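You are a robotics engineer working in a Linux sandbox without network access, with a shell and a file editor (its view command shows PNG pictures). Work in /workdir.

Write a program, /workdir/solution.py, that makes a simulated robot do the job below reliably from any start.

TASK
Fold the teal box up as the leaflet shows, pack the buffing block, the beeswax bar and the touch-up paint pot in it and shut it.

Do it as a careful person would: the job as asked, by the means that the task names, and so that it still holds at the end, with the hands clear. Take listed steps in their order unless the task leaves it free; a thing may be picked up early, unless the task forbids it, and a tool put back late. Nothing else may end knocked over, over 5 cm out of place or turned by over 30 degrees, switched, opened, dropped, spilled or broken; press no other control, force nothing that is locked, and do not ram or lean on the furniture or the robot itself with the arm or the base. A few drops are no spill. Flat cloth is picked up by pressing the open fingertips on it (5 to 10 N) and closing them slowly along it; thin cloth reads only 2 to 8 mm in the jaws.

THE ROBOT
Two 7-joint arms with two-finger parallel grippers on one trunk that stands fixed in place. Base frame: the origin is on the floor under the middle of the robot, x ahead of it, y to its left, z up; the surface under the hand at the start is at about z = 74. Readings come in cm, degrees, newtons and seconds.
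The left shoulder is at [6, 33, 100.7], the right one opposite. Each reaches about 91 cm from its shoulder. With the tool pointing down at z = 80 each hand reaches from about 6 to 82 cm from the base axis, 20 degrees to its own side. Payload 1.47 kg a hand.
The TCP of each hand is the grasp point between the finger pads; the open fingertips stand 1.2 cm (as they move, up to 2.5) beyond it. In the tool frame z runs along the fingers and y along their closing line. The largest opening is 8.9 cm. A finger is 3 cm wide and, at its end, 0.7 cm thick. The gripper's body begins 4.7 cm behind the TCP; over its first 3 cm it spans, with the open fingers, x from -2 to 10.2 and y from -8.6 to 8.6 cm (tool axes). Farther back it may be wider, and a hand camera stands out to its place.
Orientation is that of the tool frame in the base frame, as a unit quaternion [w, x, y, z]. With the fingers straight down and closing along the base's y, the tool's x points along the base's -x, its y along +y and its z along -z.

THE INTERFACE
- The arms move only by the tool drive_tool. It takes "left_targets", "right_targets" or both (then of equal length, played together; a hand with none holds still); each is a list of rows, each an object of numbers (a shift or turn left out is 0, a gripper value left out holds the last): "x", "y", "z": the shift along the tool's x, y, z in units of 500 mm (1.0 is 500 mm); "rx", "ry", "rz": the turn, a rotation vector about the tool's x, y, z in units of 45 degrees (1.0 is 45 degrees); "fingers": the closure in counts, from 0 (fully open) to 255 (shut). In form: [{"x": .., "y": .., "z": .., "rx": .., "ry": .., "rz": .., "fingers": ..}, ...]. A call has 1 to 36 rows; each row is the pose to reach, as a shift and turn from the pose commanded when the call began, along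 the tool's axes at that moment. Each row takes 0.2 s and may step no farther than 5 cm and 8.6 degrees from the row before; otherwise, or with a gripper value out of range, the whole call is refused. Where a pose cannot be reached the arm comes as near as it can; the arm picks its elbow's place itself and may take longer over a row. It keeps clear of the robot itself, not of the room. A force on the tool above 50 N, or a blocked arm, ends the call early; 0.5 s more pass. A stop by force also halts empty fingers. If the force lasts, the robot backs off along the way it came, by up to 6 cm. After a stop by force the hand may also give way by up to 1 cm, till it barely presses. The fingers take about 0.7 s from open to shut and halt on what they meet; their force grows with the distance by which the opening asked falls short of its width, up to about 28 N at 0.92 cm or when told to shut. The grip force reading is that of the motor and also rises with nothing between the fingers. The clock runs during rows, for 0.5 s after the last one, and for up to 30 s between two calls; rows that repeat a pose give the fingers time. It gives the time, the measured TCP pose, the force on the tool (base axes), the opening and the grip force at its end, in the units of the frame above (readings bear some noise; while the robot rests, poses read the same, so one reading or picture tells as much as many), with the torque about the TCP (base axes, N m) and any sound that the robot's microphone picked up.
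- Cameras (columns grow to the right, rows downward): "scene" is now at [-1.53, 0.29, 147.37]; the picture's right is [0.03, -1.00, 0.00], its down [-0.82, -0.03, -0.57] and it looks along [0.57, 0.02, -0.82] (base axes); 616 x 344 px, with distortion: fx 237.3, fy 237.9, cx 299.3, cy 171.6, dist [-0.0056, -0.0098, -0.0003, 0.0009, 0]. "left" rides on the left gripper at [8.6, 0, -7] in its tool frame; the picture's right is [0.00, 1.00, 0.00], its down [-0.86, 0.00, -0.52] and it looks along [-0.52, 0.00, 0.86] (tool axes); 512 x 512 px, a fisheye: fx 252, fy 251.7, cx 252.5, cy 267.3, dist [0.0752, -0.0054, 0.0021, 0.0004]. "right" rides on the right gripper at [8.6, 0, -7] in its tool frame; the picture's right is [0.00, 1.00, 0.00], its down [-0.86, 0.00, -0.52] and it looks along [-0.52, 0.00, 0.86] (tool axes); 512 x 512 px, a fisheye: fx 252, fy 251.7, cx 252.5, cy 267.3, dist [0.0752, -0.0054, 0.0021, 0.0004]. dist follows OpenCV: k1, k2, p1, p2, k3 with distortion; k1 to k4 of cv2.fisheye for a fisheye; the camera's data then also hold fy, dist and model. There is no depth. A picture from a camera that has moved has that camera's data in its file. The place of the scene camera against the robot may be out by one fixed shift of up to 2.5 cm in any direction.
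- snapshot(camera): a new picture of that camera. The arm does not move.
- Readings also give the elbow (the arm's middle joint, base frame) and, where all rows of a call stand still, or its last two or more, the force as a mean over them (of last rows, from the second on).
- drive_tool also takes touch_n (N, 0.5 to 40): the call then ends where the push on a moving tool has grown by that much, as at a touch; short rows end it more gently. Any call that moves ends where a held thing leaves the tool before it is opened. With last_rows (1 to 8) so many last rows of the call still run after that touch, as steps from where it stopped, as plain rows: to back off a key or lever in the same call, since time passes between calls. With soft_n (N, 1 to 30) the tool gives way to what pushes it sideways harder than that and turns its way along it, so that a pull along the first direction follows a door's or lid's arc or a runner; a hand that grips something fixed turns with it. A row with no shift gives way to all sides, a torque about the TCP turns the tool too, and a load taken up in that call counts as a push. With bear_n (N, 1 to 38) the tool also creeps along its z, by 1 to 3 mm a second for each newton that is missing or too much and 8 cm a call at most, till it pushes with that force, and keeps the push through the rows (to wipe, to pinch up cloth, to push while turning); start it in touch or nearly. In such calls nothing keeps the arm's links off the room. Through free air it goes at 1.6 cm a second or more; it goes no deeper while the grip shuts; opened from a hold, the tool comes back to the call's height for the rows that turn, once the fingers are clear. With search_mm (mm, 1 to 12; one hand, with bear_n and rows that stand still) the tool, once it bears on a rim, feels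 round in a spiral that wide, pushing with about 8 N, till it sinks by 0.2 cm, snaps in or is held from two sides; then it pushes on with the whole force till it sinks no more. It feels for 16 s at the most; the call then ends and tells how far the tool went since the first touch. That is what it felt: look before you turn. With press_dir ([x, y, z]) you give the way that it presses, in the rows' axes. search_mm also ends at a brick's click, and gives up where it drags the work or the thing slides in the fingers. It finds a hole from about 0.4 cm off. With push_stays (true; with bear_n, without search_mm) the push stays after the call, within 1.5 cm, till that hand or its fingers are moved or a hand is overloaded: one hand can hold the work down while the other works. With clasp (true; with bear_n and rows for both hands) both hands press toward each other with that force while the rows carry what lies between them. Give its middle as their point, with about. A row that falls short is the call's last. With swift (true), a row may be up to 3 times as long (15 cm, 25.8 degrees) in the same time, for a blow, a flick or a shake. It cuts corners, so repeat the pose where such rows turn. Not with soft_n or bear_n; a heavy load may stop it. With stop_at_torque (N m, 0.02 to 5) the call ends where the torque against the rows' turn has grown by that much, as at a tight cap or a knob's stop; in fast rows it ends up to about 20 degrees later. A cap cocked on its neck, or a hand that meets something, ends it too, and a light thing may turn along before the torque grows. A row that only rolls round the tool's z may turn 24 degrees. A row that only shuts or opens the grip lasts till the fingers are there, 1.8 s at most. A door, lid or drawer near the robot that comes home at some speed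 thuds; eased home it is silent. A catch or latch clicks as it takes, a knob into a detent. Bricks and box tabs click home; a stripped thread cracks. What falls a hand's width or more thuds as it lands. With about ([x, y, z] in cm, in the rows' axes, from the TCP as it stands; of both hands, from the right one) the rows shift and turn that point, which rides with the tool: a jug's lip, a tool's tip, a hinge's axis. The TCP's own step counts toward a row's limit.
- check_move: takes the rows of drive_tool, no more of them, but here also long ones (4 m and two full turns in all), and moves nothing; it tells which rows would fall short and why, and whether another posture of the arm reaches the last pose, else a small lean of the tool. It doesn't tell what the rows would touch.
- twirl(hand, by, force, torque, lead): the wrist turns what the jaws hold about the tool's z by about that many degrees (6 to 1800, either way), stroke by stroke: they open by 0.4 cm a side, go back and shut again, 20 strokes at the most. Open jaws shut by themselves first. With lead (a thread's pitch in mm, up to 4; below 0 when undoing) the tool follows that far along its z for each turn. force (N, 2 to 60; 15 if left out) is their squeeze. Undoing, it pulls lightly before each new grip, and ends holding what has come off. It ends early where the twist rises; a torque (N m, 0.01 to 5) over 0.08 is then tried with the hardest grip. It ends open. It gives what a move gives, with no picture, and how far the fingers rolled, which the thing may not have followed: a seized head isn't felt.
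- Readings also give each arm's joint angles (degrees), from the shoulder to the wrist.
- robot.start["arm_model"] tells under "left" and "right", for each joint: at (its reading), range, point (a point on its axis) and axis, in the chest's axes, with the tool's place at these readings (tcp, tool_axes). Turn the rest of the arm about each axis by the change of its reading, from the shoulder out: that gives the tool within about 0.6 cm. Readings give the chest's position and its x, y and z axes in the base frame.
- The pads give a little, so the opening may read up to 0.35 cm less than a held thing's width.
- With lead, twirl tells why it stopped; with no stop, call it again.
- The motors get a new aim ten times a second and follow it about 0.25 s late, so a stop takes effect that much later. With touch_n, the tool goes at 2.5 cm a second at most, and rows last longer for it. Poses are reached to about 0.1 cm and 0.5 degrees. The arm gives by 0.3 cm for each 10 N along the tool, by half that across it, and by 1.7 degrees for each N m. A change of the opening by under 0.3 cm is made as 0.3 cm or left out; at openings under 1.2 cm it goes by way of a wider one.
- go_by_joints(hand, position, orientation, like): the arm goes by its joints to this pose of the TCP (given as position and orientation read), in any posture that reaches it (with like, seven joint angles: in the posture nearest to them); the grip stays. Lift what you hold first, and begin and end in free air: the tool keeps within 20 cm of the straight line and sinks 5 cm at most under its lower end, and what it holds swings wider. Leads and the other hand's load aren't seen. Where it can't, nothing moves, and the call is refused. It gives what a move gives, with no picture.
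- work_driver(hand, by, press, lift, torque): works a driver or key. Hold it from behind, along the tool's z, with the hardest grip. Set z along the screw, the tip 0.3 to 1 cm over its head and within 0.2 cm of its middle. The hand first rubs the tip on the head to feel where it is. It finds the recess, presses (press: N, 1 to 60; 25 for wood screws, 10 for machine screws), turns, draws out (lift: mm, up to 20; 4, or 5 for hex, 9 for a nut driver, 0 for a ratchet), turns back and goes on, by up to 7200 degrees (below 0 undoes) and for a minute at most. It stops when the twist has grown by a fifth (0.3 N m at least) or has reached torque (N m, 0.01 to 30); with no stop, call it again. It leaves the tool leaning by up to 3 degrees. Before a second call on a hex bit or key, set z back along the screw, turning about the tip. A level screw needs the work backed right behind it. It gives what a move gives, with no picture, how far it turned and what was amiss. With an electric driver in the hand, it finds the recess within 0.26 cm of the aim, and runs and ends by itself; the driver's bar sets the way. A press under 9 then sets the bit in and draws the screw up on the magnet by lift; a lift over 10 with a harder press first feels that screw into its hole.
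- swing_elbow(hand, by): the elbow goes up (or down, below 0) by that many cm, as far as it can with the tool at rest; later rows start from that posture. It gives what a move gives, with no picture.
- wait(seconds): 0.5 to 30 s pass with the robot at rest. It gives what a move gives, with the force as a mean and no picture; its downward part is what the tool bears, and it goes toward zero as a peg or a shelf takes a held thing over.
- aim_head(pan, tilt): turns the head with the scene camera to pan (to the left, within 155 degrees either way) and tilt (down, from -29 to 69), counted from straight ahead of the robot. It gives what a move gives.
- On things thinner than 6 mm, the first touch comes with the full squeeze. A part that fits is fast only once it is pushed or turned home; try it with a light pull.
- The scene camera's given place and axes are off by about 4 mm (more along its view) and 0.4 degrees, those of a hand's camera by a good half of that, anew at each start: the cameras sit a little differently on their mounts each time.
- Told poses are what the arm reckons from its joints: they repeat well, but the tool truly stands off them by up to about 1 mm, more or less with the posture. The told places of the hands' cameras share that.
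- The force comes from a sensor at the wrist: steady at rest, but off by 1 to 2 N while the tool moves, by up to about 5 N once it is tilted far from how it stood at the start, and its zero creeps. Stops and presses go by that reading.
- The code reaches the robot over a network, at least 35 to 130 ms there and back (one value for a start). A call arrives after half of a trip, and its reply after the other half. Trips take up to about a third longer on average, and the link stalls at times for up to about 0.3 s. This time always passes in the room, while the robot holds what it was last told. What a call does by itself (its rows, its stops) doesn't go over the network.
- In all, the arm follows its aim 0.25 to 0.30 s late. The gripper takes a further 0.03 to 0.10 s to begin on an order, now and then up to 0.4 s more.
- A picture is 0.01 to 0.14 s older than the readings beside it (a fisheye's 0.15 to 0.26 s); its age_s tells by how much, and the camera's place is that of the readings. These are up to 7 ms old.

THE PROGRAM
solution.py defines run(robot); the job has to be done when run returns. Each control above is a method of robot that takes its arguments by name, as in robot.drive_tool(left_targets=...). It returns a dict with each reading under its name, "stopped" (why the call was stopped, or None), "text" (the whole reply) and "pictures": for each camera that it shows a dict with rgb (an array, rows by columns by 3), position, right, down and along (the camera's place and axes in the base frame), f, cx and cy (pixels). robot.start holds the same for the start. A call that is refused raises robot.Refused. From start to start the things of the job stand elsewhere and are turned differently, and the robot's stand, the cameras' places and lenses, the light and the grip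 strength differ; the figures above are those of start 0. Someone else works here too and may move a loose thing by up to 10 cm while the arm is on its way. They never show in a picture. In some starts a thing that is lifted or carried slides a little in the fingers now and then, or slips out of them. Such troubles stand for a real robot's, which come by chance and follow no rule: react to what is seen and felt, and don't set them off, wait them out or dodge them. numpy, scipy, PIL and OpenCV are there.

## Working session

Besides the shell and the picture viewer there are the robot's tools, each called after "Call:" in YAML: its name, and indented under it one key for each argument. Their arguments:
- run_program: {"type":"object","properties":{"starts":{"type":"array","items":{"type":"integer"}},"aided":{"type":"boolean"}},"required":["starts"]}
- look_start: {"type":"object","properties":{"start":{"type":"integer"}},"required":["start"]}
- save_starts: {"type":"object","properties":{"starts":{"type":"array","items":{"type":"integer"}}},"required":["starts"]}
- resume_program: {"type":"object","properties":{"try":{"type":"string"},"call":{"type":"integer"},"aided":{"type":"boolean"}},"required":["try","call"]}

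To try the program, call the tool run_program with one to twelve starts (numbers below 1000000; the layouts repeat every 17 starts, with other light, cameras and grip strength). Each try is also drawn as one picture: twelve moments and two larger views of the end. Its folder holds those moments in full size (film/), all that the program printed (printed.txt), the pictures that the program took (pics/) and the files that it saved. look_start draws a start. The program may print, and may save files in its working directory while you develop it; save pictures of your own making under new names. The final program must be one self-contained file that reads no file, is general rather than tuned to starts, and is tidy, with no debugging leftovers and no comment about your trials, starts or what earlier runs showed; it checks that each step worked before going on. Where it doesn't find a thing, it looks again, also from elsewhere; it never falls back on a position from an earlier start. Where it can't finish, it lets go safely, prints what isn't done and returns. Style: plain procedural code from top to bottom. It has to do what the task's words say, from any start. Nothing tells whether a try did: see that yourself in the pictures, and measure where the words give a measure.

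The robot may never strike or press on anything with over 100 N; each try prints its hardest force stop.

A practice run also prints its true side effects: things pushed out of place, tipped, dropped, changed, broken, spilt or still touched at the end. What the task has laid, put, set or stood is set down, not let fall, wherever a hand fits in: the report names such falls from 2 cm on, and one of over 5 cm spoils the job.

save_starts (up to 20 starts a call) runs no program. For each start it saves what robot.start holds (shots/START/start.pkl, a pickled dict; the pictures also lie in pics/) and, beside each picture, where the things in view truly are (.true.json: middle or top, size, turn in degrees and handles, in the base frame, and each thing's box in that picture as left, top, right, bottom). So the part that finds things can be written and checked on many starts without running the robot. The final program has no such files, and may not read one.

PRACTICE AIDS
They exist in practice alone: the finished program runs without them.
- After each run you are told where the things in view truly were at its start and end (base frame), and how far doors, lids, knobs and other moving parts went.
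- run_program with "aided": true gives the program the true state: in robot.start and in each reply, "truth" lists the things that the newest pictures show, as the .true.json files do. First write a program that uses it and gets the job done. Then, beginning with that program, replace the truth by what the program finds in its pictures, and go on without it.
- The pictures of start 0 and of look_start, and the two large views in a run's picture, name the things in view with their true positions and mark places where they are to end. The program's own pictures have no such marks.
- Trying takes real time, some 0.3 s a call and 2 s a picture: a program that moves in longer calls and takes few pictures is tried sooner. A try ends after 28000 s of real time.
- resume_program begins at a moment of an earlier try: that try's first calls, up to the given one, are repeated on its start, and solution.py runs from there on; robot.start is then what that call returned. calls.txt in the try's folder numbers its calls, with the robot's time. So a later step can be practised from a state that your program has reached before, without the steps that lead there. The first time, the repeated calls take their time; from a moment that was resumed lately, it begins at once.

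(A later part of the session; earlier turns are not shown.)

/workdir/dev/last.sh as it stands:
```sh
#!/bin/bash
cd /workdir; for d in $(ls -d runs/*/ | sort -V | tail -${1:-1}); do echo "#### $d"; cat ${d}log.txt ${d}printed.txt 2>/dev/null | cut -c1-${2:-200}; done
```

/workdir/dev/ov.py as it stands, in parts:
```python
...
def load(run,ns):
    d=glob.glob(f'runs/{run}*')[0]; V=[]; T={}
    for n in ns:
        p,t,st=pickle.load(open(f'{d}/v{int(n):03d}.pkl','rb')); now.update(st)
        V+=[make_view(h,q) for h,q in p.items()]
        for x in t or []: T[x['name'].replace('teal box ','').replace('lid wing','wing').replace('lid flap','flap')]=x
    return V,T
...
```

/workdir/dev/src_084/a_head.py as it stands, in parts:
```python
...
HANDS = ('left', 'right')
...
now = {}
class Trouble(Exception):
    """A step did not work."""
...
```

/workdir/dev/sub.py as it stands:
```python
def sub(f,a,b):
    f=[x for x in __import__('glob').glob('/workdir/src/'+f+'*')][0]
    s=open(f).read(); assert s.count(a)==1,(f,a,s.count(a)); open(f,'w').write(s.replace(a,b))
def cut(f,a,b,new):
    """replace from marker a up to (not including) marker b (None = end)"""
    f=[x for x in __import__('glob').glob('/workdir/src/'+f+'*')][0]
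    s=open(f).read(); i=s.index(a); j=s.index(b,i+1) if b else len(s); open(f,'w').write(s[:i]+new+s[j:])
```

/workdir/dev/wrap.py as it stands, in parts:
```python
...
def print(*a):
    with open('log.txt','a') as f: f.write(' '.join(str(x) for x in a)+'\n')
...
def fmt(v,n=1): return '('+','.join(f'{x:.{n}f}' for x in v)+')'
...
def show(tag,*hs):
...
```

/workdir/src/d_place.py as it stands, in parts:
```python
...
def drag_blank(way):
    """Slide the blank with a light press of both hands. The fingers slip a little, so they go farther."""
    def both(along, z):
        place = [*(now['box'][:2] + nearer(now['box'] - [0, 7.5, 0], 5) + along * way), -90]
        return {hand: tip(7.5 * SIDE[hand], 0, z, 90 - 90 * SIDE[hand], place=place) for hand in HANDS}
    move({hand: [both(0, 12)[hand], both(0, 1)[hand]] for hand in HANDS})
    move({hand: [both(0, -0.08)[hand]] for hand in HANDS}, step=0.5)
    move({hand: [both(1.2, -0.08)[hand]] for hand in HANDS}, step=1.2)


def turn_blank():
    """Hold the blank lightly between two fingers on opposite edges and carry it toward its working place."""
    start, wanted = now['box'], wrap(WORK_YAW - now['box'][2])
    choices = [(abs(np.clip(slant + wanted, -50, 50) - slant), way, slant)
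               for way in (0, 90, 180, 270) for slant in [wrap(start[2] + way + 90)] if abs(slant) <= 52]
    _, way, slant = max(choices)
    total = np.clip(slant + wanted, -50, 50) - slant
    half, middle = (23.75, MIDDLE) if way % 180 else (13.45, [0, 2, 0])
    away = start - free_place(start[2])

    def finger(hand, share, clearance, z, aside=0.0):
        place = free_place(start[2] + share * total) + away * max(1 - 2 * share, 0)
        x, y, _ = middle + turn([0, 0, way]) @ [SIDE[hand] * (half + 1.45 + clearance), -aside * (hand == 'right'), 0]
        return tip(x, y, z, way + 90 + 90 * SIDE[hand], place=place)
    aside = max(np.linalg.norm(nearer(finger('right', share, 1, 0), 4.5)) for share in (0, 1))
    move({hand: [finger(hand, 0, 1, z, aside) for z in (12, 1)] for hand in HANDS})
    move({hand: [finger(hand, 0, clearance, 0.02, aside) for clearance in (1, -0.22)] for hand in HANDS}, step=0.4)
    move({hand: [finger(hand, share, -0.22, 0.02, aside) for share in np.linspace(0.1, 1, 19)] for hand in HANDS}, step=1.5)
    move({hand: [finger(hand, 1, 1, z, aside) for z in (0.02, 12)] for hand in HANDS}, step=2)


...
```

Call:
resume_program:
  try: "runs/088_start29"
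  call: 34
  aided: true

```text
start 29: the program ran to its end; ended at 75 s after 10 calls; force stops 0; side effects: care box flap is still touched; picture: runs/089_start29/film.png
truly, at the start (base frame, cm): teal box middle [52.6, 18.2, 74.1], turned 26.0 degrees; buffing block middle [44.7, -11.4, 75.9], turned 140.0 degrees; teal box inside top [52.5, 18.4, 74.3], turned 26.0 degrees; beeswax bar middle [40.1, -17.9, 75.9], turned 151.0 degrees; touch-up paint pot middle [35.4, -24.4, 76.1], turned 145.0 degrees; small goods board middle [40.1, -17.9, 74.4], turned 145.0 degrees; teal box left back ear middle [38.4, 22.1, 74.1], turned to 0.0 degrees (shut 90.0, open 0.0); teal box left side middle [42.7, 13.3, 74.1], turned to 0.0 degrees (shut 90.0, open 0.0); teal box back wall middle [48.2, 27.0, 74.1], turned to -0.0 degrees (shut 90.0, open 0.0); teal box left lid wing middle [35.0, 31.2, 74.1], turned to 0.0 degrees (shut 90.0, open 0.0); teal box left front ear middle [47.1, 4.4, 74.1], turned to -0.0 degrees (shut 90.0, open 0.0); teal box lid middle [44.1, 35.4, 74.1], turned to 0.0 degrees (shut 90.0, open 0.0); teal box front wall middle [56.9, 9.4, 74.1], turned to -0.0 degrees (shut 90.0, open 0.0); teal box wall top middle [58.2, 7.0, 74.1], turned to -0.0 degrees (shut 90.0, open 0.0); teal box right back ear middle [58.2, 31.9, 74.1], turned to 0.0 degrees (shut 90.0, open 0.0); teal box right side middle [62.5, 23.1, 74.1], turned to 0.0 degrees (shut 90.0, open 0.0)
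truly, at the end (base frame, cm): teal box middle [52.4, 19.2, 74.2], turned 20.0 degrees; buffing block middle [44.7, -11.4, 75.9], turned 140.0 degrees; teal box inside top [52.4, 19.3, 74.3], turned 20.0 degrees; beeswax bar middle [40.1, -17.9, 75.9], turned 151.0 degrees; touch-up paint pot middle [35.4, -24.4, 76.1], turned 145.0 degrees; teal box lid flap middle [42.7, 45.4, 74.1], turned to -0.1 degrees (shut 90.0, open 0.0); teal box inner wall middle [57.7, 4.9, 74.2], turned to -0.0 degrees (shut 90.0, open 0.0); teal box wall top middle [56.8, 7.4, 74.2], turned to -0.0 degrees (shut 90.0, open 0.0); teal box front wall middle [55.9, 10.0, 74.2], turned to 0.0 degrees (shut 90.0, open 0.0); teal box lid middle [45.8, 37.1, 74.1], turned to 0.0 degrees (shut 90.0, open 0.0); teal box left front ear middle [45.5, 6.0, 74.2], turned to 0.0 degrees (shut 90.0, open 0.0); teal box left lid wing middle [36.3, 33.9, 74.2], turned to 0.1 degrees (shut 90.0, open 0.0); teal box right lid wing middle [55.1, 40.9, 74.2], turned to 0.0 degrees (shut 90.0, open 0.0); teal box right front ear middle [66.3, 13.7, 74.2], turned to 0.0 degrees (shut 90.0, open 0.0); teal box back wall middle [49.0, 28.4, 74.2], turned to -0.0 degrees (shut 90.0, open 0.0); teal box left side middle [42.1, 15.3, 74.2], turned to 0.0 degrees (shut 90.0, open 0.0)
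truly, parts that move: teal box left back ear turns from 90 (shut) to 0 (open) degrees: 0 at the start, 0 to 0.1 on the way, 0.1 at the end; teal box left side turns from 90 (shut) to 0 (open) degrees: 0 at the start, 0 to 0.1 on the way, 0 at the end; teal box back wall turns from 90 (shut) to 0 (open) degrees: -0 at the start, -0 to -0 on the way, -0 at the end; teal box left lid wing turns from 90 (shut) to 0 (open) degrees: 0 at the start, 0 to 0.1 on the way, 0.1 at the end; teal box left front ear turns from 90 (shut) to 0 (open) degrees: -0 at the start, -0 to -0 on the way, 0 at the end; teal box lid turns from 90 (shut) to 0 (open) degrees: 0 at the start, 0 to 0 on the way, 0 at the end; teal box front wall turns from 90 (shut) to 0 (open) degrees: -0 at the start, -0 to 0.1 on the way, 0 at the end; teal box wall top turns from 90 (shut) to 0 (open) degrees: -0 at the start, -0 to -0 on the way, -0 at the end
```

```bash
cd /workdir && dev/last.sh 1 | cut -c1-200
```

```text
#### runs/089_start29/
 35 turn_blank off=(0.2,1.4,0.1),-0.4,t0 l:(0.1,32.5,0.9)F(0,-0,0) r:(-0.2,-20.0,0.8)F(-0,-0,-0)
 36 turn_blank off=(0.4,0.3,0.2),-0.4,t0 l:(0.2,31.3,0.2)F(0,4,7) r:(-0.1,-18.8,-0.1)F(0,-0,-0)
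 37 row        off=(0.5,0.3,0.2),-0.4,t0 l:(0.5,31.2,0.2)F(-3,2,9) r:(-0.5,-18.7,-0.0)F(0,-0,-0)
       ['(4,4,-26,152,6,24,-92)', '(31,48,2,81,-2,52,-82)']
 38 row        off=(0.5,0.3,0.2),-1.4,t0 l:(0.9,31.2,0.2)F(-3,0,9) r:(-1.0,-18.6,-0.0)F(0,-1,-0)
       ['(4,5,-25,151,6,24,-93)', '(31,47,2,82,-2,51,-81)']
 39 row        off=(0.4,0.4,0.2),-2.4,t0 l:(1.3,31.4,0.2)F(-3,1,9) r:(-1.3,-18.5,-0.0)F(0,-2,-0)
       ['(3,6,-25,150,7,25,-95)', '(31,46,2,83,-2,50,-80)']
 40 row        off=(0.4,0.6,0.2),-3.4,t0 l:(1.9,31.4,0.2)F(-3,1,9) r:(-1.8,-18.3,-0.0)F(0,-1,-0)
       ['(3,7,-25,149,8,25,-96)', '(32,46,2,85,-2,50,-79)']
 41 row        off=(0.3,0.6,0.2),-3.4,t0 l:(2.2,31.5,0.2)F(-4,-0,10) r:(-2.1,-18.2,-0.1)F(0,-0,-0)
       ['(3,7,-24,148,8,25,-98)', '(32,45,2,86,-2,49,-78)']
 42 row        off=(0.2,0.7,0.1),-4.4,t0 l:(2.7,31.5,0.2)F(-3,-1,9) r:(-2.5,-18.1,-0.0)F(0,-0,-0)
       ['(2,8,-24,148,8,25,-99)', '(32,44,1,88,-2,49,-77)']
 43 row        off=(0.2,0.7,0.2),-5.4,t0 l:(3.1,31.5,0.2)F(-3,1,9) r:(-2.9,-18.0,-0.0)F(0,-0,-0)
       ['(2,9,-24,147,9,26,-101)', '(32,43,1,89,-1,48,-76)']
 44 row        off=(0.2,0.9,0.2),-6.4,t0 l:(3.4,31.6,0.2)F(-4,0,9) r:(-3.3,-17.8,0.0)F(0,-0,-0)
       ['(1,9,-23,146,10,26,-102)', '(32,43,1,90,-1,48,-75)']
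FAILED 44 Trouble('end') ['turn_blank', 'g', 'move']
[[1.3, 9.2, -23.4, 145.8, 10.0, 26.3, -102.3], [32.5, 42.6, 1.0, 90.1, -1.2, 47.5, -74.7]]
```

```bash
cd /workdir && python3 - <<'E'
import pickle,glob
for r,ns in (('088_start29',(24,33,34,42,43)),('088_start41',(39,47,48,55,56)),('088_start30',(8,22,31,32)),('088_start32',(7,21,30,31))):
    for n in ns:
        try: p,t,st=pickle.load(open(f'runs/{r}/v{n:03d}.pkl','rb'))
        except Exception as e: continue
        b=[x for x in t if x['name']=='teal box']
        print(r,n,list(p),[(x['centre'],x['yaw']) for x in b],st['box'].round(1),st['table'])
E
sed -n 20,37p runs/088_start29/calls.txt | tr '\n' ';'
```

```text
088_start29 33 ['left'] [([52.2, 19.7, 74.1], 26.0)] [52.6 18.3 26.4] 74.0
088_start29 34 ['right'] [([52.2, 19.7, 74.1], 26.0)] [52.6 18.3 26.4] 74.0
088_start29 42 ['left'] [([51.6, 19.5, 74.1], 22.0)] [52.2 19.8 26.4] 74.0
088_start29 43 ['right'] [([51.6, 19.5, 74.1], 22.0)] [52.2 19.8 26.4] 74.0
088_start41 39 ['right'] [([47.6, 16.2, 74.1], 89.0)] [47.4 14.9 88.6] 74.0
088_start41 47 ['left'] [([53.0, 13.7, 74.2], 40.0)] [47.6 16.1 88.7] 74.0
088_start41 48 ['right'] [([53.0, 13.7, 74.2], 40.0)] [47.6 16.1 88.7] 74.0
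088_start41 55 ['left'] [([52.8, 13.6, 74.2], 36.0)] [53.  13.6 40.1] 74.0
088_start41 56 ['right'] [([52.8, 13.6, 74.2], 36.0)] [53.  13.6 40.1] 74.0
088_start30 8 ['right'] [([41.1, 15.9, 74.1], -113.0)] [ 50.  15. -90.] 74.0
088_start30 22 ['right'] [([41.1, 15.9, 74.1], -113.0)] [  41.2   15.5 -112.9] 74.0
088_start30 31 ['left'] [([41.5, 18.4, 74.2], -115.0)] [  41.1   15.8 -112.7] 74.0
088_start30 32 ['right'] [([41.5, 18.4, 74.2], -115.0)] [  41.1   15.8 -112.7] 74.0
088_start32 7 ['right'] [([43.1, 10.7, 74.1], -49.0)] [ 50.  15. -90.] 74.0
088_start32 21 ['right'] [([43.1, 10.7, 74.1], -49.0)] [ 43.2  10.9 -48.9] 74.0
088_start32 30 ['left'] [([43.0, 13.7, 74.1], -50.0)] [ 43.1  10.8 -49.3] 74.0
088_start32 31 ['right'] [([43.0, 13.7, 74.1], -50.0)] [ 43.1  10.8 -49.3] 74.0
20 33.2 s go_by_joints;21 34.3 s wait;22 34.3 s snapshot;23 34.4 s snapshot;24 41.2 s drive_tool;25 43.4 s drive_tool;26 49.7 s drive_tool;27 50.9 s drive_tool;28 52.3 s drive_tool;29 53.9 s drive_tool;30 57.0 s drive_tool;31 59.1 s go_by_joints;32 60.1 s wait;33 60.1 s snapshot;34 60.2 s snapshot;35 67.4 s drive_tool;36 69.4 s drive_tool;37 70.5 s drive_tool;
```

```bash
cd /workdir && cat > dev/x_rows.py <<'E'
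_mv=move
def move(paths,step=4.0,**k):
    import traceback
    n=traceback.extract_stack()[-3].name
    if n=='drag_blank' and step==1.2:
        a={h:now['pose'][h].copy() for h in paths}; N=int(np.linalg.norm(paths['left'][0][:3]-a['left'][:3])/1.2)+1
        for s in np.linspace(0,1,N+1)[1:]:
            _mv({h:[a[h]+s*(paths[h][0]-a[h])] for h in paths},step); show('row',*HANDS); print('      ',[fmt(now['reply'][h+'_joint angles'],0) for h in HANDS])
        return
    return _mv(paths,step,**k)
E
python3 dev/mk2.py 088_start30@24 dev/x_rows.py "+way = (free_place(now['box'][2]) - now['box'])[:2]; print(way); drag_blank(np.array([min(way[0], 0), max(way[1], -0.5 * way[0], 0)]))"
```

```text
runs/088_start30 24
```

Call:
resume_program:
  try: "runs/088_start30"
  call: 24
  aided: true

```text
start 30: the program ran to its end; ended at 56 s after 9 calls; force stops 0; side effects: care box is still touched; care box left side is still touched; picture: runs/090_start30/film.png
truly, at the start (base frame, cm): teal box middle [41.1, 15.9, 74.1], turned -113.0 degrees; buffing block middle [54.2, -10.2, 75.9], turned 142.0 degrees; teal box inside top [41.2, 15.9, 74.3], turned -113.0 degrees; beeswax bar middle [49.8, -16.9, 75.9], turned 153.0 degrees; touch-up paint pot middle [45.4, -23.6, 76.1], turned 147.0 degrees; teal box back wall middle [50.1, 12.1, 74.1], turned to -0.0 degrees (shut 90.0, open 0.0); small goods board middle [49.8, -16.9, 74.4], turned 147.0 degrees; teal box right side middle [36.8, 5.7, 74.1], turned to 0.0 degrees (shut 90.0, open 0.0); teal box right back ear middle [45.8, 2.0, 74.1], turned to 0.0 degrees (shut 90.0, open 0.0); teal box left side middle [45.4, 26.1, 74.1], turned to 0.0 degrees (shut 90.0, open 0.0); teal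 box left back ear middle [54.4, 22.3, 74.1], turned to 0.0 degrees (shut 90.0, open 0.0); teal box lid middle [58.7, 8.5, 74.1], turned to 0.0 degrees (shut 90.0, open 0.0); teal box front wall middle [32.0, 19.8, 74.1], turned to -0.0 degrees (shut 90.0, open 0.0); teal box right lid wing middle [55.1, -0.9, 74.1], turned to 0.0 degrees (shut 90.0, open 0.0); teal box right front ear middle [27.6, 9.7, 74.1], turned to -0.0 degrees (shut 90.0, open 0.0); teal box wall top middle [29.5, 20.8, 74.1], turned to -0.0 degrees (shut 90.0, open 0.0)
truly, at the end (base frame, cm): teal box middle [41.8, 21.1, 74.1], turned -117.0 degrees; buffing block middle [54.2, -10.2, 75.9], turned 142.0 degrees; teal box inside top [41.9, 21.0, 74.3], turned -117.0 degrees; beeswax bar middle [49.8, -16.9, 75.9], turned 153.0 degrees; touch-up paint pot middle [45.4, -23.6, 76.1], turned 147.0 degrees; teal box left front ear middle [38.0, 35.5, 74.2], turned to 0.1 degrees (shut 90.0, open 0.0); teal box left side middle [46.9, 30.9, 74.1], turned to 0.0 degrees (shut 90.0, open 0.0); teal box right side middle [36.7, 11.3, 74.2], turned to 0.2 degrees (shut 90.0, open 0.0); teal box back wall middle [50.5, 16.6, 74.1], turned to 0.0 degrees (shut 90.0, open 0.0); teal box front wall middle [33.0, 25.6, 74.2], turned to 0.0 degrees (shut 90.0, open 0.0); teal box right back ear middle [45.4, 6.8, 74.2], turned to 0.3 degrees (shut 90.0, open 0.0); teal box wall top middle [30.6, 26.9, 74.2], turned to 0.0 degrees (shut 90.0, open 0.0); teal box inner wall middle [28.2, 28.1, 74.2], turned to 0.0 degrees (shut 90.0, open 0.0); teal box right front ear middle [27.8, 15.9, 74.2], turned to -0.0 degrees (shut 90.0, open 0.0); teal box left back ear middle [55.5, 26.4, 74.2], turned to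 0.6 degrees (shut 90.0, open 0.0); teal box lid middle [58.8, 12.3, 74.2], turned to -0.0 degrees (shut 90.0, open 0.0)
truly, parts that move: teal box back wall turns from 90 (shut) to 0 (open) degrees: -0 at the start, -0 to -0 on the way, 0 at the end; teal box right side turns from 90 (shut) to 0 (open) degrees: 0 at the start, 0 to 0.2 on the way, 0.2 at the end; teal box right back ear turns from 90 (shut) to 0 (open) degrees: 0 at the start, 0 to 0.3 on the way, 0.3 at the end; teal box left side turns from 90 (shut) to 0 (open) degrees: 0 at the start, 0 to 0.1 on the way, 0 at the end; teal box left back ear turns from 90 (shut) to 0 (open) degrees: 0 at the start, 0 to 0.6 on the way, 0.6 at the end; teal box lid turns from 90 (shut) to 0 (open) degrees: 0 at the start, 0 to 0 on the way, -0 at the end; teal box front wall turns from 90 (shut) to 0 (open) degrees: -0 at the start, -0 to -0 on the way, 0 at the end; teal box right lid wing turns from 90 (shut) to 0 (open) degrees: 0 at the start, 0 to 0 on the way, 0 at the end
```

```bash
cd /workdir && dev/last.sh 1 | cut -c1-200
```

```text
#### runs/090_start30/
[0.67 6.41]
 25 drag_blank l:(-6.9,-3.0,0.9)F(-0,0,-0) r:(7.0,2.8,1.0)F(0,0,-0)
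 26 drag_blank l:(-6.9,-2.9,0.2)F(0,-3,9) r:(6.9,2.8,0.2)F(2,-1,5)
 27 row        off=(-0.8,-0.1,0.1),-1.3,t0 l:(-7.8,-3.2,0.2)F(3,1,6) r:(5.9,2.6,0.2)F(2,1,6)
       ['(-16,5,29,151,-6,24,108)', '(47,32,4,109,-3,39,142)']
 28 row        off=(-1.7,-0.4,0.1),-1.3,t0 l:(-8.8,-3.6,0.2)F(3,1,9) r:(4.9,2.1,0.2)F(2,2,7)
       ['(-17,5,28,152,-5,24,106)', '(47,33,4,107,-3,40,143)']
 29 row        off=(-2.3,-0.5,0.1),-2.3,t0 l:(-9.9,-4.2,0.2)F(3,-0,9) r:(3.9,1.7,0.2)F(4,2,7)
       ['(-18,4,28,152,-5,24,104)', '(48,34,4,104,-3,41,144)']
 30 row        off=(-2.9,-0.8,0.1),-2.3,t0 l:(-10.9,-4.6,0.2)F(3,0,9) r:(2.9,1.2,0.2)F(4,2,7)
       ['(-19,4,27,153,-4,24,102)', '(49,36,4,102,-3,42,145)']
 31 row        off=(-3.7,-1.0,0.1),-3.3,t0 l:(-11.9,-5.0,0.2)F(4,0,10) r:(1.9,0.8,0.2)F(4,1,8)
       ['(-20,4,26,153,-4,24,100)', '(50,37,4,100,-4,44,145)']
 32 row        off=(-4.4,-1.2,0.1),-4.3,t0 l:(-12.9,-5.5,0.2)F(3,-0,8) r:(0.9,0.4,0.2)F(2,3,6)
       ['(-21,3,26,153,-3,24,98)', '(50,38,4,97,-4,45,146)']
 33 row        off=(-5.1,-1.4,0.1),-4.3,t0 l:(-14.0,-5.9,0.2)F(5,0,10) r:(-0.1,-0.2,0.2)F(3,1,8)
       ['(-22,3,25,154,-3,24,96)', '(51,40,4,94,-3,46,146)']
 33 drag_blank off=(-5.1,-1.4,0.1),-4.3,t0 l:(-14.0,-5.9,0.2)F(5,0,10) r:(-0.1,-0.2,0.2)F(3,1,8)
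== 33 way = ( (41,16,-113)
```

```bash
cd /workdir && cat > dev/x_rows.py <<'E'
_mv=move
def move(paths,step=4.0,**k):
    import traceback
    n=traceback.extract_stack()[-3].name
    if n=='turn_blank':
        for i,N in ((0,3),(1,4)):
            a={h:now['pose'][h].copy() for h in paths}
            for s in np.linspace(0,1,N+1)[1:]:
                _mv({h:[a[h]+s*(paths[h][i]-a[h])] for h in paths},step); show('row',*HANDS)
        raise Trouble('end')
    return _mv(paths,step,**k)
E
python3 dev/mk2.py 088_start41@48 dev/x_rows.py "+turn_blank()"
```

```text
runs/088_start41 48
```

Call:
resume_program:
  try: "runs/088_start41"
  call: 48
  aided: true

```text
start 41: the program ran to its end; ended at 100 s after 7 calls; force stops 0; side effects: none; picture: runs/091_start41/film.png
truly, at the start (base frame, cm): teal box middle [46.7, 4.6, 74.1], turned 87.0 degrees; buffing block middle [31.2, -17.7, 75.9], turned -140.0 degrees; teal box inside top [46.5, 4.6, 74.3], turned 87.0 degrees; beeswax bar middle [36.8, -23.4, 75.9], turned -129.0 degrees; touch-up paint pot middle [42.4, -29.1, 76.1], turned -135.0 degrees; teal box right side middle [47.3, 15.7, 74.1], turned to 0.0 degrees (shut 90.0, open 0.0); teal box right back ear middle [37.6, 16.2, 74.1], turned to 0.0 degrees (shut 90.0, open 0.0); teal box back wall middle [36.8, 5.2, 74.1], turned to -0.0 degrees (shut 90.0, open 0.0); teal box right front ear middle [57.3, 15.0, 74.1], turned to -0.0 degrees (shut 90.0, open 0.0); teal box front wall middle [56.5, 4.0, 74.1], turned to -0.0 degrees (shut 90.0, open 0.0); teal box wall top middle [59.2, 3.9, 74.1], turned to -0.0 degrees (shut 90.0, open 0.0); teal box right lid wing middle [27.9, 15.8, 74.1], turned to 0.0 degrees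 (shut 90.0, open 0.0); teal box left side middle [46.0, -6.4, 74.1], turned to 0.0 degrees (shut 90.0, open 0.0); teal box lid middle [27.6, 5.7, 74.1], turned to -0.0 degrees (shut 90.0, open 0.0); teal box inner wall middle [61.9, 3.7, 74.1], turned to 0.0 degrees (shut 90.0, open 0.0); teal box left back ear middle [36.2, -5.8, 74.1], turned to 0.0 degrees (shut 90.0, open 0.0)
truly, at the end (base frame, cm): teal box middle [53.0, 13.7, 74.2], turned 40.0 degrees; buffing block middle [31.2, -17.7, 75.9], turned -140.0 degrees; teal box inside top [52.9, 13.9, 74.3], turned 40.0 degrees; beeswax bar middle [36.8, -23.4, 75.9], turned -129.0 degrees; touch-up paint pot middle [42.4, -29.1, 76.1], turned -135.0 degrees; teal box right lid wing middle [48.2, 35.1, 74.2], turned to 0.0 degrees (shut 90.0, open 0.0); teal box left front ear middle [51.0, -1.0, 74.2], turned to 0.1 degrees (shut 90.0, open 0.0); teal box left side middle [44.6, 6.6, 74.2], turned to -0.1 degrees (shut 90.0, open 0.0); teal box lid middle [40.8, 28.4, 74.1], turned to 0.2 degrees (shut 90.0, open 0.0); teal box right back ear middle [55.2, 28.3, 74.2], turned to 0.3 degrees (shut 90.0, open 0.0); teal box back wall middle [46.7, 21.3, 74.2], turned to -0.2 degrees (shut 90.0, open 0.0); teal box lid flap middle [35.1, 35.2, 74.1], turned to -0.0 degrees (shut 90.0, open 0.0); teal box front wall middle [59.4, 6.2, 74.2], turned to 0.0 degrees (shut 90.0, open 0.0); teal box left back ear middle [38.3, 14.1, 74.2], turned to 0.2 degrees (shut 90.0, open 0.0); teal box wall top middle [61.1, 4.1, 74.2], turned to 0.0 degrees (shut 90.0, open 0.0); teal box left lid wing middle [32.9, 22.2, 74.2], turned to 0.1 degrees (shut 90.0, open 0.0)
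truly, parts that move: teal box right side turns from 90 (shut) to 0 (open) degrees: 0 at the start, -0.1 to 0.1 on the way, -0.1 at the end; teal box right back ear turns from 90 (shut) to 0 (open) degrees: 0 at the start, 0 to 0.3 on the way, 0.3 at the end; teal box back wall turns from 90 (shut) to 0 (open) degrees: -0 at the start, -0.2 to -0 on the way, -0.2 at the end; teal box right front ear turns from 90 (shut) to 0 (open) degrees: -0 at the start, -0 to 0.3 on the way, 0.3 at the end; teal box front wall turns from 90 (shut) to 0 (open) degrees: -0 at the start, -0 to 0.1 on the way, 0 at the end; teal box wall top turns from 90 (shut) to 0 (open) degrees: -0 at the start, -0 to -0 on the way, 0 at the end; teal box right lid wing turns from 90 (shut) to 0 (open) degrees: 0 at the start, 0 to 0 on the way, 0 at the end; teal box left side turns from 90 (shut) to 0 (open) degrees: 0 at the start, -0.1 to 0.2 on the way, -0.1 at the end
```

```bash
cd /workdir && dev/last.sh 1 | cut -c1-200
```

```text
#### runs/091_start41/
 49 row        off=(-2.3,-5.4,0.2),-48.7,t0 l:(11.6,-2.1,24.9)F(0,0,0) r:(-26.3,-2.7,25.0)F(-0,-0,0)
 50 row        off=(-2.3,-5.4,0.2),-48.7,t0 l:(13.8,0.0,18.3)F(0,-0,0) r:(-21.1,-0.3,18.5)F(-0,0,0)
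 51 row        off=(-2.3,-5.4,0.2),-48.7,t0 l:(15.9,2.1,11.8)F(-0,-0,0) r:(-15.9,2.0,12.0)F(-0,0,0)
 52 row        off=(-2.3,-5.4,0.2),-48.7,t0 l:(15.9,2.0,9.2)F(0,-0,0) r:(-15.9,2.0,9.3)F(-0,-0,0)
 53 row        off=(-2.3,-5.4,0.2),-48.7,t0 l:(15.9,2.0,6.4)F(-0,-1,0) r:(-15.8,2.0,6.6)F(0,-0,0)
 54 row        off=(-2.3,-5.4,0.2),-48.7,t0 l:(15.9,2.0,3.6)F(0,-0,0) r:(-15.9,2.0,3.8)F(0,-0,1)
 55 row        off=(-2.3,-5.4,0.2),-48.7,t0 l:(15.9,2.0,0.9)F(-0,-0,0) r:(-15.8,1.9,1.1)F(-0,0,0)
FAILED 55 Trouble('end') ['turn_blank', 'g', 'move']
[[7.3, 8.9, -5.7, 143.6, 2.2, 27.4, -91.5], [39.9, 25.1, 0.4, 118.1, -0.1, 36.7, -48.4]]
```

```bash
cd /workdir; cat > dev/x_rows.py <<'E'
_mv=move
def move(paths,step=4.0,**k):
    import traceback
    n=traceback.extract_stack()[-3].name
    P=list(zip(*paths.values()))
    if n=='turn_blank' and len(P)==19:
        a={h:now['pose'][h].copy() for h in paths}
        for s in (.25,.5,.75,1):
            _mv({h:[a[h]+s*(paths[h][0]-a[h])] for h in paths},step); show('row',*HANDS); print('      ',[fmt(now['reply'][h+'_joint angles'],0) for h in HANDS])
        for k in (1,2,3):
            _mv({h:[paths[h][k]] for h in paths},step); show('row',*HANDS); print('      ',[fmt(now['reply'][h+'_joint angles'],0) for h in HANDS])
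        raise Trouble('end')
    return _mv(paths,step,**k)
E
python3 dev/mk2.py 088_start29@34 dev/x_rows.py "now['box']=np.array([52.2,19.8,26.4])" "+turn_blank()"
```

```text
runs/088_start29 34
```

Call:
resume_program:
  try: "runs/088_start29"
  call: 34
  aided: true

```text
start 29: the program ran to its end; ended at 76 s after 9 calls; force stops 0; side effects: care box inner is still touched; care box flap is still touched; picture: runs/092_start29/film.png
truly, at the start (base frame, cm): teal box middle [52.6, 18.2, 74.1], turned 26.0 degrees; buffing block middle [44.7, -11.4, 75.9], turned 140.0 degrees; teal box inside top [52.5, 18.4, 74.3], turned 26.0 degrees; beeswax bar middle [40.1, -17.9, 75.9], turned 151.0 degrees; touch-up paint pot middle [35.4, -24.4, 76.1], turned 145.0 degrees; small goods board middle [40.1, -17.9, 74.4], turned 145.0 degrees; teal box left back ear middle [38.4, 22.1, 74.1], turned to 0.0 degrees (shut 90.0, open 0.0); teal box left side middle [42.7, 13.3, 74.1], turned to 0.0 degrees (shut 90.0, open 0.0); teal box back wall middle [48.2, 27.0, 74.1], turned to -0.0 degrees (shut 90.0, open 0.0); teal box left lid wing middle [35.0, 31.2, 74.1], turned to 0.0 degrees (shut 90.0, open 0.0); teal box left front ear middle [47.1, 4.4, 74.1], turned to -0.0 degrees (shut 90.0, open 0.0); teal box lid middle [44.1, 35.4, 74.1], turned to 0.0 degrees (shut 90.0, open 0.0); teal box front wall middle [56.9, 9.4, 74.1], turned to -0.0 degrees (shut 90.0, open 0.0); teal box wall top middle [58.2, 7.0, 74.1], turned to -0.0 degrees (shut 90.0, open 0.0); teal box right back ear middle [58.2, 31.9, 74.1], turned to 0.0 degrees (shut 90.0, open 0.0); teal box right side middle [62.5, 23.1, 74.1], turned to 0.0 degrees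 (shut 90.0, open 0.0)
truly, at the end (base frame, cm): teal box middle [50.0, 19.1, 74.2], turned 7.0 degrees; buffing block middle [44.7, -11.4, 75.9], turned 140.0 degrees; teal box inside top [50.0, 19.3, 74.3], turned 7.0 degrees; beeswax bar middle [40.1, -17.9, 75.9], turned 151.0 degrees; touch-up paint pot middle [35.4, -24.4, 76.1], turned 145.0 degrees; teal box lid flap middle [46.4, 46.9, 74.2], turned to -0.0 degrees (shut 90.0, open 0.0); teal box inner wall middle [51.9, 4.0, 74.2], turned to -0.0 degrees (shut 90.0, open 0.0); teal box wall top middle [51.6, 6.7, 74.2], turned to -0.0 degrees (shut 90.0, open 0.0); teal box front wall middle [51.2, 9.4, 74.2], turned to 0.1 degrees (shut 90.0, open 0.0); teal box lid middle [47.5, 38.1, 74.2], turned to 0.0 degrees (shut 90.0, open 0.0); teal box left front ear middle [40.3, 7.8, 74.2], turned to 0.0 degrees (shut 90.0, open 0.0); teal box right front ear middle [62.2, 10.6, 74.2], turned to 0.0 degrees (shut 90.0, open 0.0); teal box right lid wing middle [57.4, 39.7, 74.2], turned to 0.0 degrees (shut 90.0, open 0.0); teal box left lid wing middle [37.6, 37.1, 74.2], turned to 0.1 degrees (shut 90.0, open 0.0); teal box back wall middle [48.7, 28.9, 74.1], turned to 0.0 degrees (shut 90.0, open 0.0); teal box left side middle [39.0, 17.7, 74.2], turned to 0.0 degrees (shut 90.0, open 0.0)
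truly, parts that move: teal box left back ear turns from 90 (shut) to 0 (open) degrees: 0 at the start, 0 to 0.1 on the way, 0.1 at the end; teal box left side turns from 90 (shut) to 0 (open) degrees: 0 at the start, 0 to 0.1 on the way, 0 at the end; teal box back wall turns from 90 (shut) to 0 (open) degrees: -0 at the start, -0 to 0.1 on the way, 0 at the end; teal box left lid wing turns from 90 (shut) to 0 (open) degrees: 0 at the start, 0 to 0.1 on the way, 0.1 at the end; teal box left front ear turns from 90 (shut) to 0 (open) degrees: -0 at the start, -0 to -0 on the way, 0 at the end; teal box lid turns from 90 (shut) to 0 (open) degrees: 0 at the start, 0 to 0 on the way, 0 at the end; teal box front wall turns from 90 (shut) to 0 (open) degrees: -0 at the start, -0 to 0.1 on the way, 0.1 at the end; teal box wall top turns from 90 (shut) to 0 (open) degrees: -0 at the start, -0 to -0 on the way, -0 at the end
```

```bash
cd /workdir && dev/last.sh 1 | cut -c1-200
```

```text
#### runs/092_start29/
== 34 now['bo (52,20,26)
 35 turn_blank l:(0.1,32.5,0.9)F(0,-0,0) r:(0.0,-19.9,1.0)F(0,0,0)
 36 turn_blank l:(0.1,31.5,-0.1)F(-0,6,4) r:(-0.0,-19.0,0.1)F(-0,-3,1)
 37 row        off=(-0.3,-0.1,0.1),-1.4,t0 l:(0.7,31.4,-0.1)F(-3,5,6) r:(-0.9,-19.0,-0.0)F(0,-5,0)
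       ['(3,6,-27,151,7,24,-95)', '(32,48,2,81,-2,51,-80)']
 38 row        off=(-0.4,-0.0,0.2),-3.4,t0 l:(1.7,31.4,-0.1)F(-3,5,6) r:(-1.7,-18.9,-0.0)F(-0,-5,-0)
       ['(2,8,-26,149,8,25,-98)', '(32,46,2,84,-2,50,-78)']
 39 row        off=(-0.7,0.1,0.2),-5.4,t0 l:(2.6,31.5,-0.1)F(-2,5,6) r:(-2.6,-18.7,-0.0)F(-0,-4,-0)
       ['(2,9,-25,147,9,25,-101)', '(33,45,1,86,-2,49,-75)']
 40 row        off=(-0.9,0.3,0.2),-7.4,t0 l:(3.4,31.5,-0.1)F(-2,5,4) r:(-3.4,-18.5,-0.0)F(-0,-4,0)
       ['(1,10,-25,146,10,26,-103)', '(33,43,1,89,-2,48,-73)']
 41 row        off=(-1.3,0.4,0.2),-11.4,t0 l:(5.0,31.2,-0.1)F(-1,4,4) r:(-5.1,-18.2,0.0)F(-1,-4,0)
       ['(-0,12,-23,142,11,27,-108)', '(34,40,1,94,-1,46,-70)']
 42 row        off=(-1.8,0.4,0.2),-15.4,t0 l:(6.6,30.7,-0.0)F(0,5,3) r:(-6.8,-17.9,-0.0)F(-1,-4,0)
       ['(-1,15,-22,139,11,28,-111)', '(35,38,0,99,-1,44,-65)']
 43 row        off=(-2.3,0.4,0.2),-19.4,t0 l:(8.1,30.1,-0.1)F(0,4,4) r:(-8.5,-17.5,-0.0)F(-1,-4,0)
       ['(-2,17,-20,136,12,29,-115)', '(36,35,-0,103,-0,42,-61)']
FAILED 43 Trouble('end') ['turn_blank', 'g', 'move']
[[-2.2, 16.8, -20.3, 135.6, 11.9, 29.3, -114.6], [36.2, 35.2, -0.4, 103.2, -0.1, 42.2, -61.3]]
```

```bash
cd /workdir && cat > /tmp/e.py <<'E'
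exec(open('dev/sub.py').read())
sub('d_',"""    move({hand: [both(1.2, -0.08)[hand]] for hand in HANDS}, step=1.2)
""","""    move({hand: [both(1.2, -0.08)[hand]] for hand in HANDS}, step=1.2, touch_n=15)
""")
sub('d_',"""    move({hand: [finger(hand, share, -0.22, 0.02, aside) for share in np.linspace(0.1, 1, 19)] for hand in HANDS}, step=1.5)
    move({hand: [finger(hand, 1, 1, z, aside) for z in (0.02, 12)] for hand in HANDS}, step=2)
""","""    arcs = {hand: [finger(hand, share, -0.22, 0.02, aside) for share in np.linspace(0.1, 1, 19)] for hand in HANDS}
    if move(arcs, step=1.5, touch_n=15):
        move({hand: [finger(hand, 1, 1, z, aside) for z in (0.02, 12)] for hand in HANDS}, step=2)
""")
E
python3 /tmp/e.py; python3 dev/mk2.py 088_start29@34 "now['box']=np.array([52.2,19.8,26.4])" +1:2
```

```text
runs/088_start29 34
```

Call:
resume_program:
  try: "runs/088_start29"
  call: 34
  aided: true

```text
start 29: the program ran to its end; ended at 171 s after 45 calls; force stops 0; side effects: none; picture: runs/093_start29/film.png
truly, at the start (base frame, cm): teal box middle [52.6, 18.2, 74.1], turned 26.0 degrees; buffing block middle [44.7, -11.4, 75.9], turned 140.0 degrees; teal box inside top [52.5, 18.4, 74.3], turned 26.0 degrees; beeswax bar middle [40.1, -17.9, 75.9], turned 151.0 degrees; touch-up paint pot middle [35.4, -24.4, 76.1], turned 145.0 degrees; small goods board middle [40.1, -17.9, 74.4], turned 145.0 degrees; teal box left back ear middle [38.4, 22.1, 74.1], turned to 0.0 degrees (shut 90.0, open 0.0); teal box left side middle [42.7, 13.3, 74.1], turned to 0.0 degrees (shut 90.0, open 0.0); teal box back wall middle [48.2, 27.0, 74.1], turned to -0.0 degrees (shut 90.0, open 0.0); teal box left lid wing middle [35.0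, 31.2, 74.1], turned to 0.0 degrees (shut 90.0, open 0.0); teal box left front ear middle [47.1, 4.4, 74.1], turned to -0.0 degrees (shut 90.0, open 0.0); teal box lid middle [44.1, 35.4, 74.1], turned to 0.0 degrees (shut 90.0, open 0.0); teal box front wall middle [56.9, 9.4, 74.1], turned to -0.0 degrees (shut 90.0, open 0.0); teal box wall top middle [58.2, 7.0, 74.1], turned to -0.0 degrees (shut 90.0, open 0.0); teal box right back ear middle [58.2, 31.9, 74.1], turned to 0.0 degrees (shut 90.0, open 0.0); teal box right side middle [62.5, 23.1, 74.1], turned to 0.0 degrees (shut 90.0, open 0.0)
truly, at the end (base frame, cm): teal box middle [39.3, 16.1, 74.2], turned -82.0 degrees; buffing block middle [44.7, -11.4, 75.9], turned 140.0 degrees; teal box inside top [39.4, 16.2, 74.3], turned -82.0 degrees; beeswax bar middle [40.1, -17.9, 75.9], turned 151.0 degrees; touch-up paint pot middle [35.4, -24.4, 76.1], turned 145.0 degrees; teal box left back ear middle [47.4, 28.4, 74.2], turned to 0.2 degrees (shut 90.0, open 0.0); teal box left lid wing middle [57.1, 28.7, 74.2], turned to 0.1 degrees (shut 90.0, open 0.0); teal box back wall middle [49.0, 17.5, 74.2], turned to -0.1 degrees (shut 90.0, open 0.0); teal box lid middle [58.2, 18.8, 74.2], turned to 0.1 degrees (shut 90.0, open 0.0); small goods board middle [40.1, -17.9, 74.4], turned 145.0 degrees; teal box left side middle [37.8, 27.1, 74.2], turned to -0.1 degrees (shut 90.0, open 0.0); teal box lid flap middle [67.0, 20.0, 74.2], turned to -0.0 degrees (shut 90.0, open 0.0); teal box right lid wing middle [59.9, 8.9, 74.2], turned to 0.0 degrees (shut 90.0, open 0.0); teal box right back ear middle [50.4, 6.5, 74.2], turned to 0.2 degrees (shut 90.0, open 0.0); teal box right side middle [40.8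, 5.2, 74.2], turned to -0.0 degrees (shut 90.0, open 0.0); teal box left front ear middle [27.9, 25.7, 74.2], turned to 0.1 degrees (shut 90.0, open 0.0)
truly, parts that move: teal box left back ear turns from 90 (shut) to 0 (open) degrees: 0 at the start, 0 to 0.2 on the way, 0.2 at the end; teal box left side turns from 90 (shut) to 0 (open) degrees: 0 at the start, -0.1 to 0.1 on the way, -0.1 at the end; teal box back wall turns from 90 (shut) to 0 (open) degrees: -0 at the start, -0.1 to 0.1 on the way, -0.1 at the end; teal box left lid wing turns from 90 (shut) to 0 (open) degrees: 0 at the start, 0 to 0.1 on the way, 0.1 at the end; teal box left front ear turns from 90 (shut) to 0 (open) degrees: -0 at the start, -0 to 0.1 on the way, 0.1 at the end; teal box lid turns from 90 (shut) to 0 (open) degrees: 0 at the start, 0 to 0.3 on the way, 0.1 at the end; teal box front wall turns from 90 (shut) to 0 (open) degrees: -0 at the start, -0 to 0.2 on the way, 0 at the end; teal box wall top turns from 90 (shut) to 0 (open) degrees: -0 at the start, -0 to -0 on the way, -0 at the end
```

```bash
cd /workdir && dev/last.sh 1 | cut -c1-170; python3 dev/mk2.py 088_start30@24 +1:2
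```

```text
#### runs/093_start29/
== 34 now['bo (52,20,26)
 35 turn_blank l:(0.1,32.5,0.9)F(0,-0,0) r:(0.0,-19.9,1.0)F(0,0,0)
 36 turn_blank l:(0.1,31.5,-0.1)F(-0,6,4) r:(-0.1,-19.0,0.1)F(-0,-3,0)
 38 turn_blank off=(-9.4,3.6,0.2),-76.4,t0 l:(21.3,10.8,0.0)F(4,1,-0) r:(-27.9,-0.9,0.0)F(-3,-1,0)
 39 turn_blank off=(-9.4,3.6,0.2),-76.4,t0 l:(22.3,11.2,11.9)F(0,0,-0) r:(-28.8,-1.0,12.0)F(0,0,-0)
 45 found 1.00 (42.2,18.8,-49.9)
 46 turn_blank l:(-16.0,2.1,1.1)F(0,0,-0) r:(15.7,2.2,1.2)F(0,0,0)
 47 turn_blank l:(-14.8,2.1,0.1)F(-1,0,-0) r:(14.6,2.2,0.2)F(0,0,0)
 48 turn_blank off=(2.0,-1.1,0.2),-11.1,t0 l:(-11.3,5.6,0.2)F(-1,-1,6) r:(13.7,-9.9,0.2)F(2,0,3)
 49 turn_blank off=(2.0,-1.1,0.2),-11.1,t0 l:(-12.4,6.2,12.1)F(-0,-0,-0) r:(14.7,-10.7,12.1)F(0,0,0)
 54 found 0.99 (42.7,16.6,-60.9)
 55 drag_blank l:(-6.3,3.5,1.0)F(-0,0,0) r:(6.4,-3.4,1.3)F(-0,1,1)
 56 drag_blank l:(-6.3,3.6,0.2)F(-2,-2,9) r:(6.4,-3.5,0.2)F(1,-1,3)
 57 drag_blank off=(-0.8,-0.4,0.1),-0.1,t0 l:(-6.9,3.2,0.3)F(0,0,0) r:(5.3,-4.0,0.2)F(-1,0,3)
 63 found 1.00 (42.0,17.2,-61.0)
 64 drag_blank l:(-6.5,3.6,1.0)F(-0,0,0) r:(6.5,-3.7,0.9)F(0,0,0)
 65 drag_blank l:(-6.6,3.7,0.2)F(-2,-2,8) r:(6.5,-3.7,0.2)F(1,-1,6)
 66 drag_blank off=(-1.6,-0.9,0.1),-0.0,t0 l:(-8.6,2.5,0.2)F(3,0,8) r:(4.3,-5.0,0.2)F(2,1,6)
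 71 found 1.00 (40.4,18.1,-61.0)
 72 turn_blank l:(-15.9,2.0,0.9)F(0,1,0) r:(15.9,1.9,1.0)F(0,0,-0)
 73 turn_blank l:(-14.9,2.0,-0.0)F(-4,0,1) r:(14.9,2.0,-0.0)F(4,-0,1)
 74 turn_blank off=(1.2,-2.0,0.2),-21.0,t0 l:(-11.9,5.3,-0.1)F(-4,2,0) r:(15.9,-5.4,-0.0)F(5,-1,1)
 75 turn_blank off=(1.2,-2.0,0.2),-21.0,t0 l:(-13.0,5.7,12.0)F(0,0,-0) r:(16.7,-5.9,11.9)F(0,-0,-0)
 79 found 0.99 (39.3,16.2,-82.0)
== 79 lay_bla (39,16,-82)
runs/088_start30 24
```

Call:
resume_program:
  try: "runs/088_start30"
  call: 24
  aided: true

```text
start 30: the program ran to its end; ended at 149 s after 64 calls; force stops 0; side effects: none; picture: runs/094_start30/film.png
truly, at the start (base frame, cm): teal box middle [41.1, 15.9, 74.1], turned -113.0 degrees; buffing block middle [54.2, -10.2, 75.9], turned 142.0 degrees; teal box inside top [41.2, 15.9, 74.3], turned -113.0 degrees; beeswax bar middle [49.8, -16.9, 75.9], turned 153.0 degrees; touch-up paint pot middle [45.4, -23.6, 76.1], turned 147.0 degrees; teal box back wall middle [50.1, 12.1, 74.1], turned to -0.0 degrees (shut 90.0, open 0.0); small goods board middle [49.8, -16.9, 74.4], turned 147.0 degrees; teal box right side middle [36.8, 5.7, 74.1], turned to 0.0 degrees (shut 90.0, open 0.0); teal box right back ear middle [45.8, 2.0, 74.1], turned to 0.0 degrees (shut 90.0, open 0.0); teal box left side middle [45.4, 26.1, 74.1], turned to 0.0 degrees (shut 90.0, open 0.0); teal box left back ear middle [54.4, 22.3, 74.1], turned to 0.0 degrees (shut 90.0, open 0.0); teal box lid middle [58.7, 8.5, 74.1], turned to 0.0 degrees (shut 90.0, open 0.0); teal box front wall middle [32.0, 19.8, 74.1], turned to -0.0 degrees (shut 90.0, open 0.0); teal box right lid wing middle [55.1, -0.9, 74.1], turned to 0.0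 degrees (shut 90.0, open 0.0); teal box right front ear middle [27.6, 9.7, 74.1], turned to -0.0 degrees (shut 90.0, open 0.0); teal box wall top middle [29.5, 20.8, 74.1], turned to -0.0 degrees (shut 90.0, open 0.0)
truly, at the end (base frame, cm): teal box middle [41.3, 16.5, 74.2], turned -82.0 degrees; buffing block middle [54.2, -10.2, 75.9], turned 142.0 degrees; teal box inside top [41.5, 16.5, 74.3], turned -82.0 degrees; beeswax bar middle [49.8, -16.9, 75.9], turned 153.0 degrees; touch-up paint pot middle [45.4, -23.6, 76.1], turned 147.0 degrees; small goods board middle [49.8, -16.9, 74.4], turned 147.0 degrees; teal box left back ear middle [49.5, 28.8, 74.2], turned to 0.3 degrees (shut 90.0, open 0.0); teal box left lid wing middle [59.2, 29.1, 74.2], turned to 0.1 degrees (shut 90.0, open 0.0); teal box back wall middle [51.1, 17.9, 74.2], turned to -0.1 degrees (shut 90.0, open 0.0); teal box lid middle [60.3, 19.2, 74.2], turned to 0.1 degrees (shut 90.0, open 0.0); teal box left side middle [39.8, 27.5, 74.2], turned to -0.1 degrees (shut 90.0, open 0.0); teal box lid flap middle [69.0, 20.4, 74.2], turned to 0.0 degrees (shut 90.0, open 0.0); teal box right back ear middle [52.5, 6.9, 74.2], turned to 0.2 degrees (shut 90.0, open 0.0); teal box right lid wing middle [61.9, 9.3, 74.2], turned to 0.1 degrees (shut 90.0, open 0.0); teal box left front ear middle [29.9, 26.1, 74.2], turned to 0.0 degrees (shut 90.0, open 0.0); teal box right side middle [42.9, 5.5, 74.2], turned to -0.0 degrees (shut 90.0, open 0.0)
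truly, parts that move: teal box back wall turns from 90 (shut) to 0 (open) degrees: -0 at the start, -0.1 to -0 on the way, -0.1 at the end; teal box right side turns from 90 (shut) to 0 (open) degrees: 0 at the start, -0.1 to 0.1 on the way, -0 at the end; teal box right back ear turns from 90 (shut) to 0 (open) degrees: 0 at the start, 0 to 0.2 on the way, 0.2 at the end; teal box left side turns from 90 (shut) to 0 (open) degrees: 0 at the start, -0.1 to 0.2 on the way, -0.1 at the end; teal box left back ear turns from 90 (shut) to 0 (open) degrees: 0 at the start, 0 to 0.3 on the way, 0.3 at the end; teal box lid turns from 90 (shut) to 0 (open) degrees: 0 at the start, 0 to 0.1 on the way, 0.1 at the end; teal box front wall turns from 90 (shut) to 0 (open) degrees: -0 at the start, -0 to 0.1 on the way, 0 at the end; teal box right lid wing turns from 90 (shut) to 0 (open) degrees: 0 at the start, 0 to 0.1 on the way, 0.1 at the end
```

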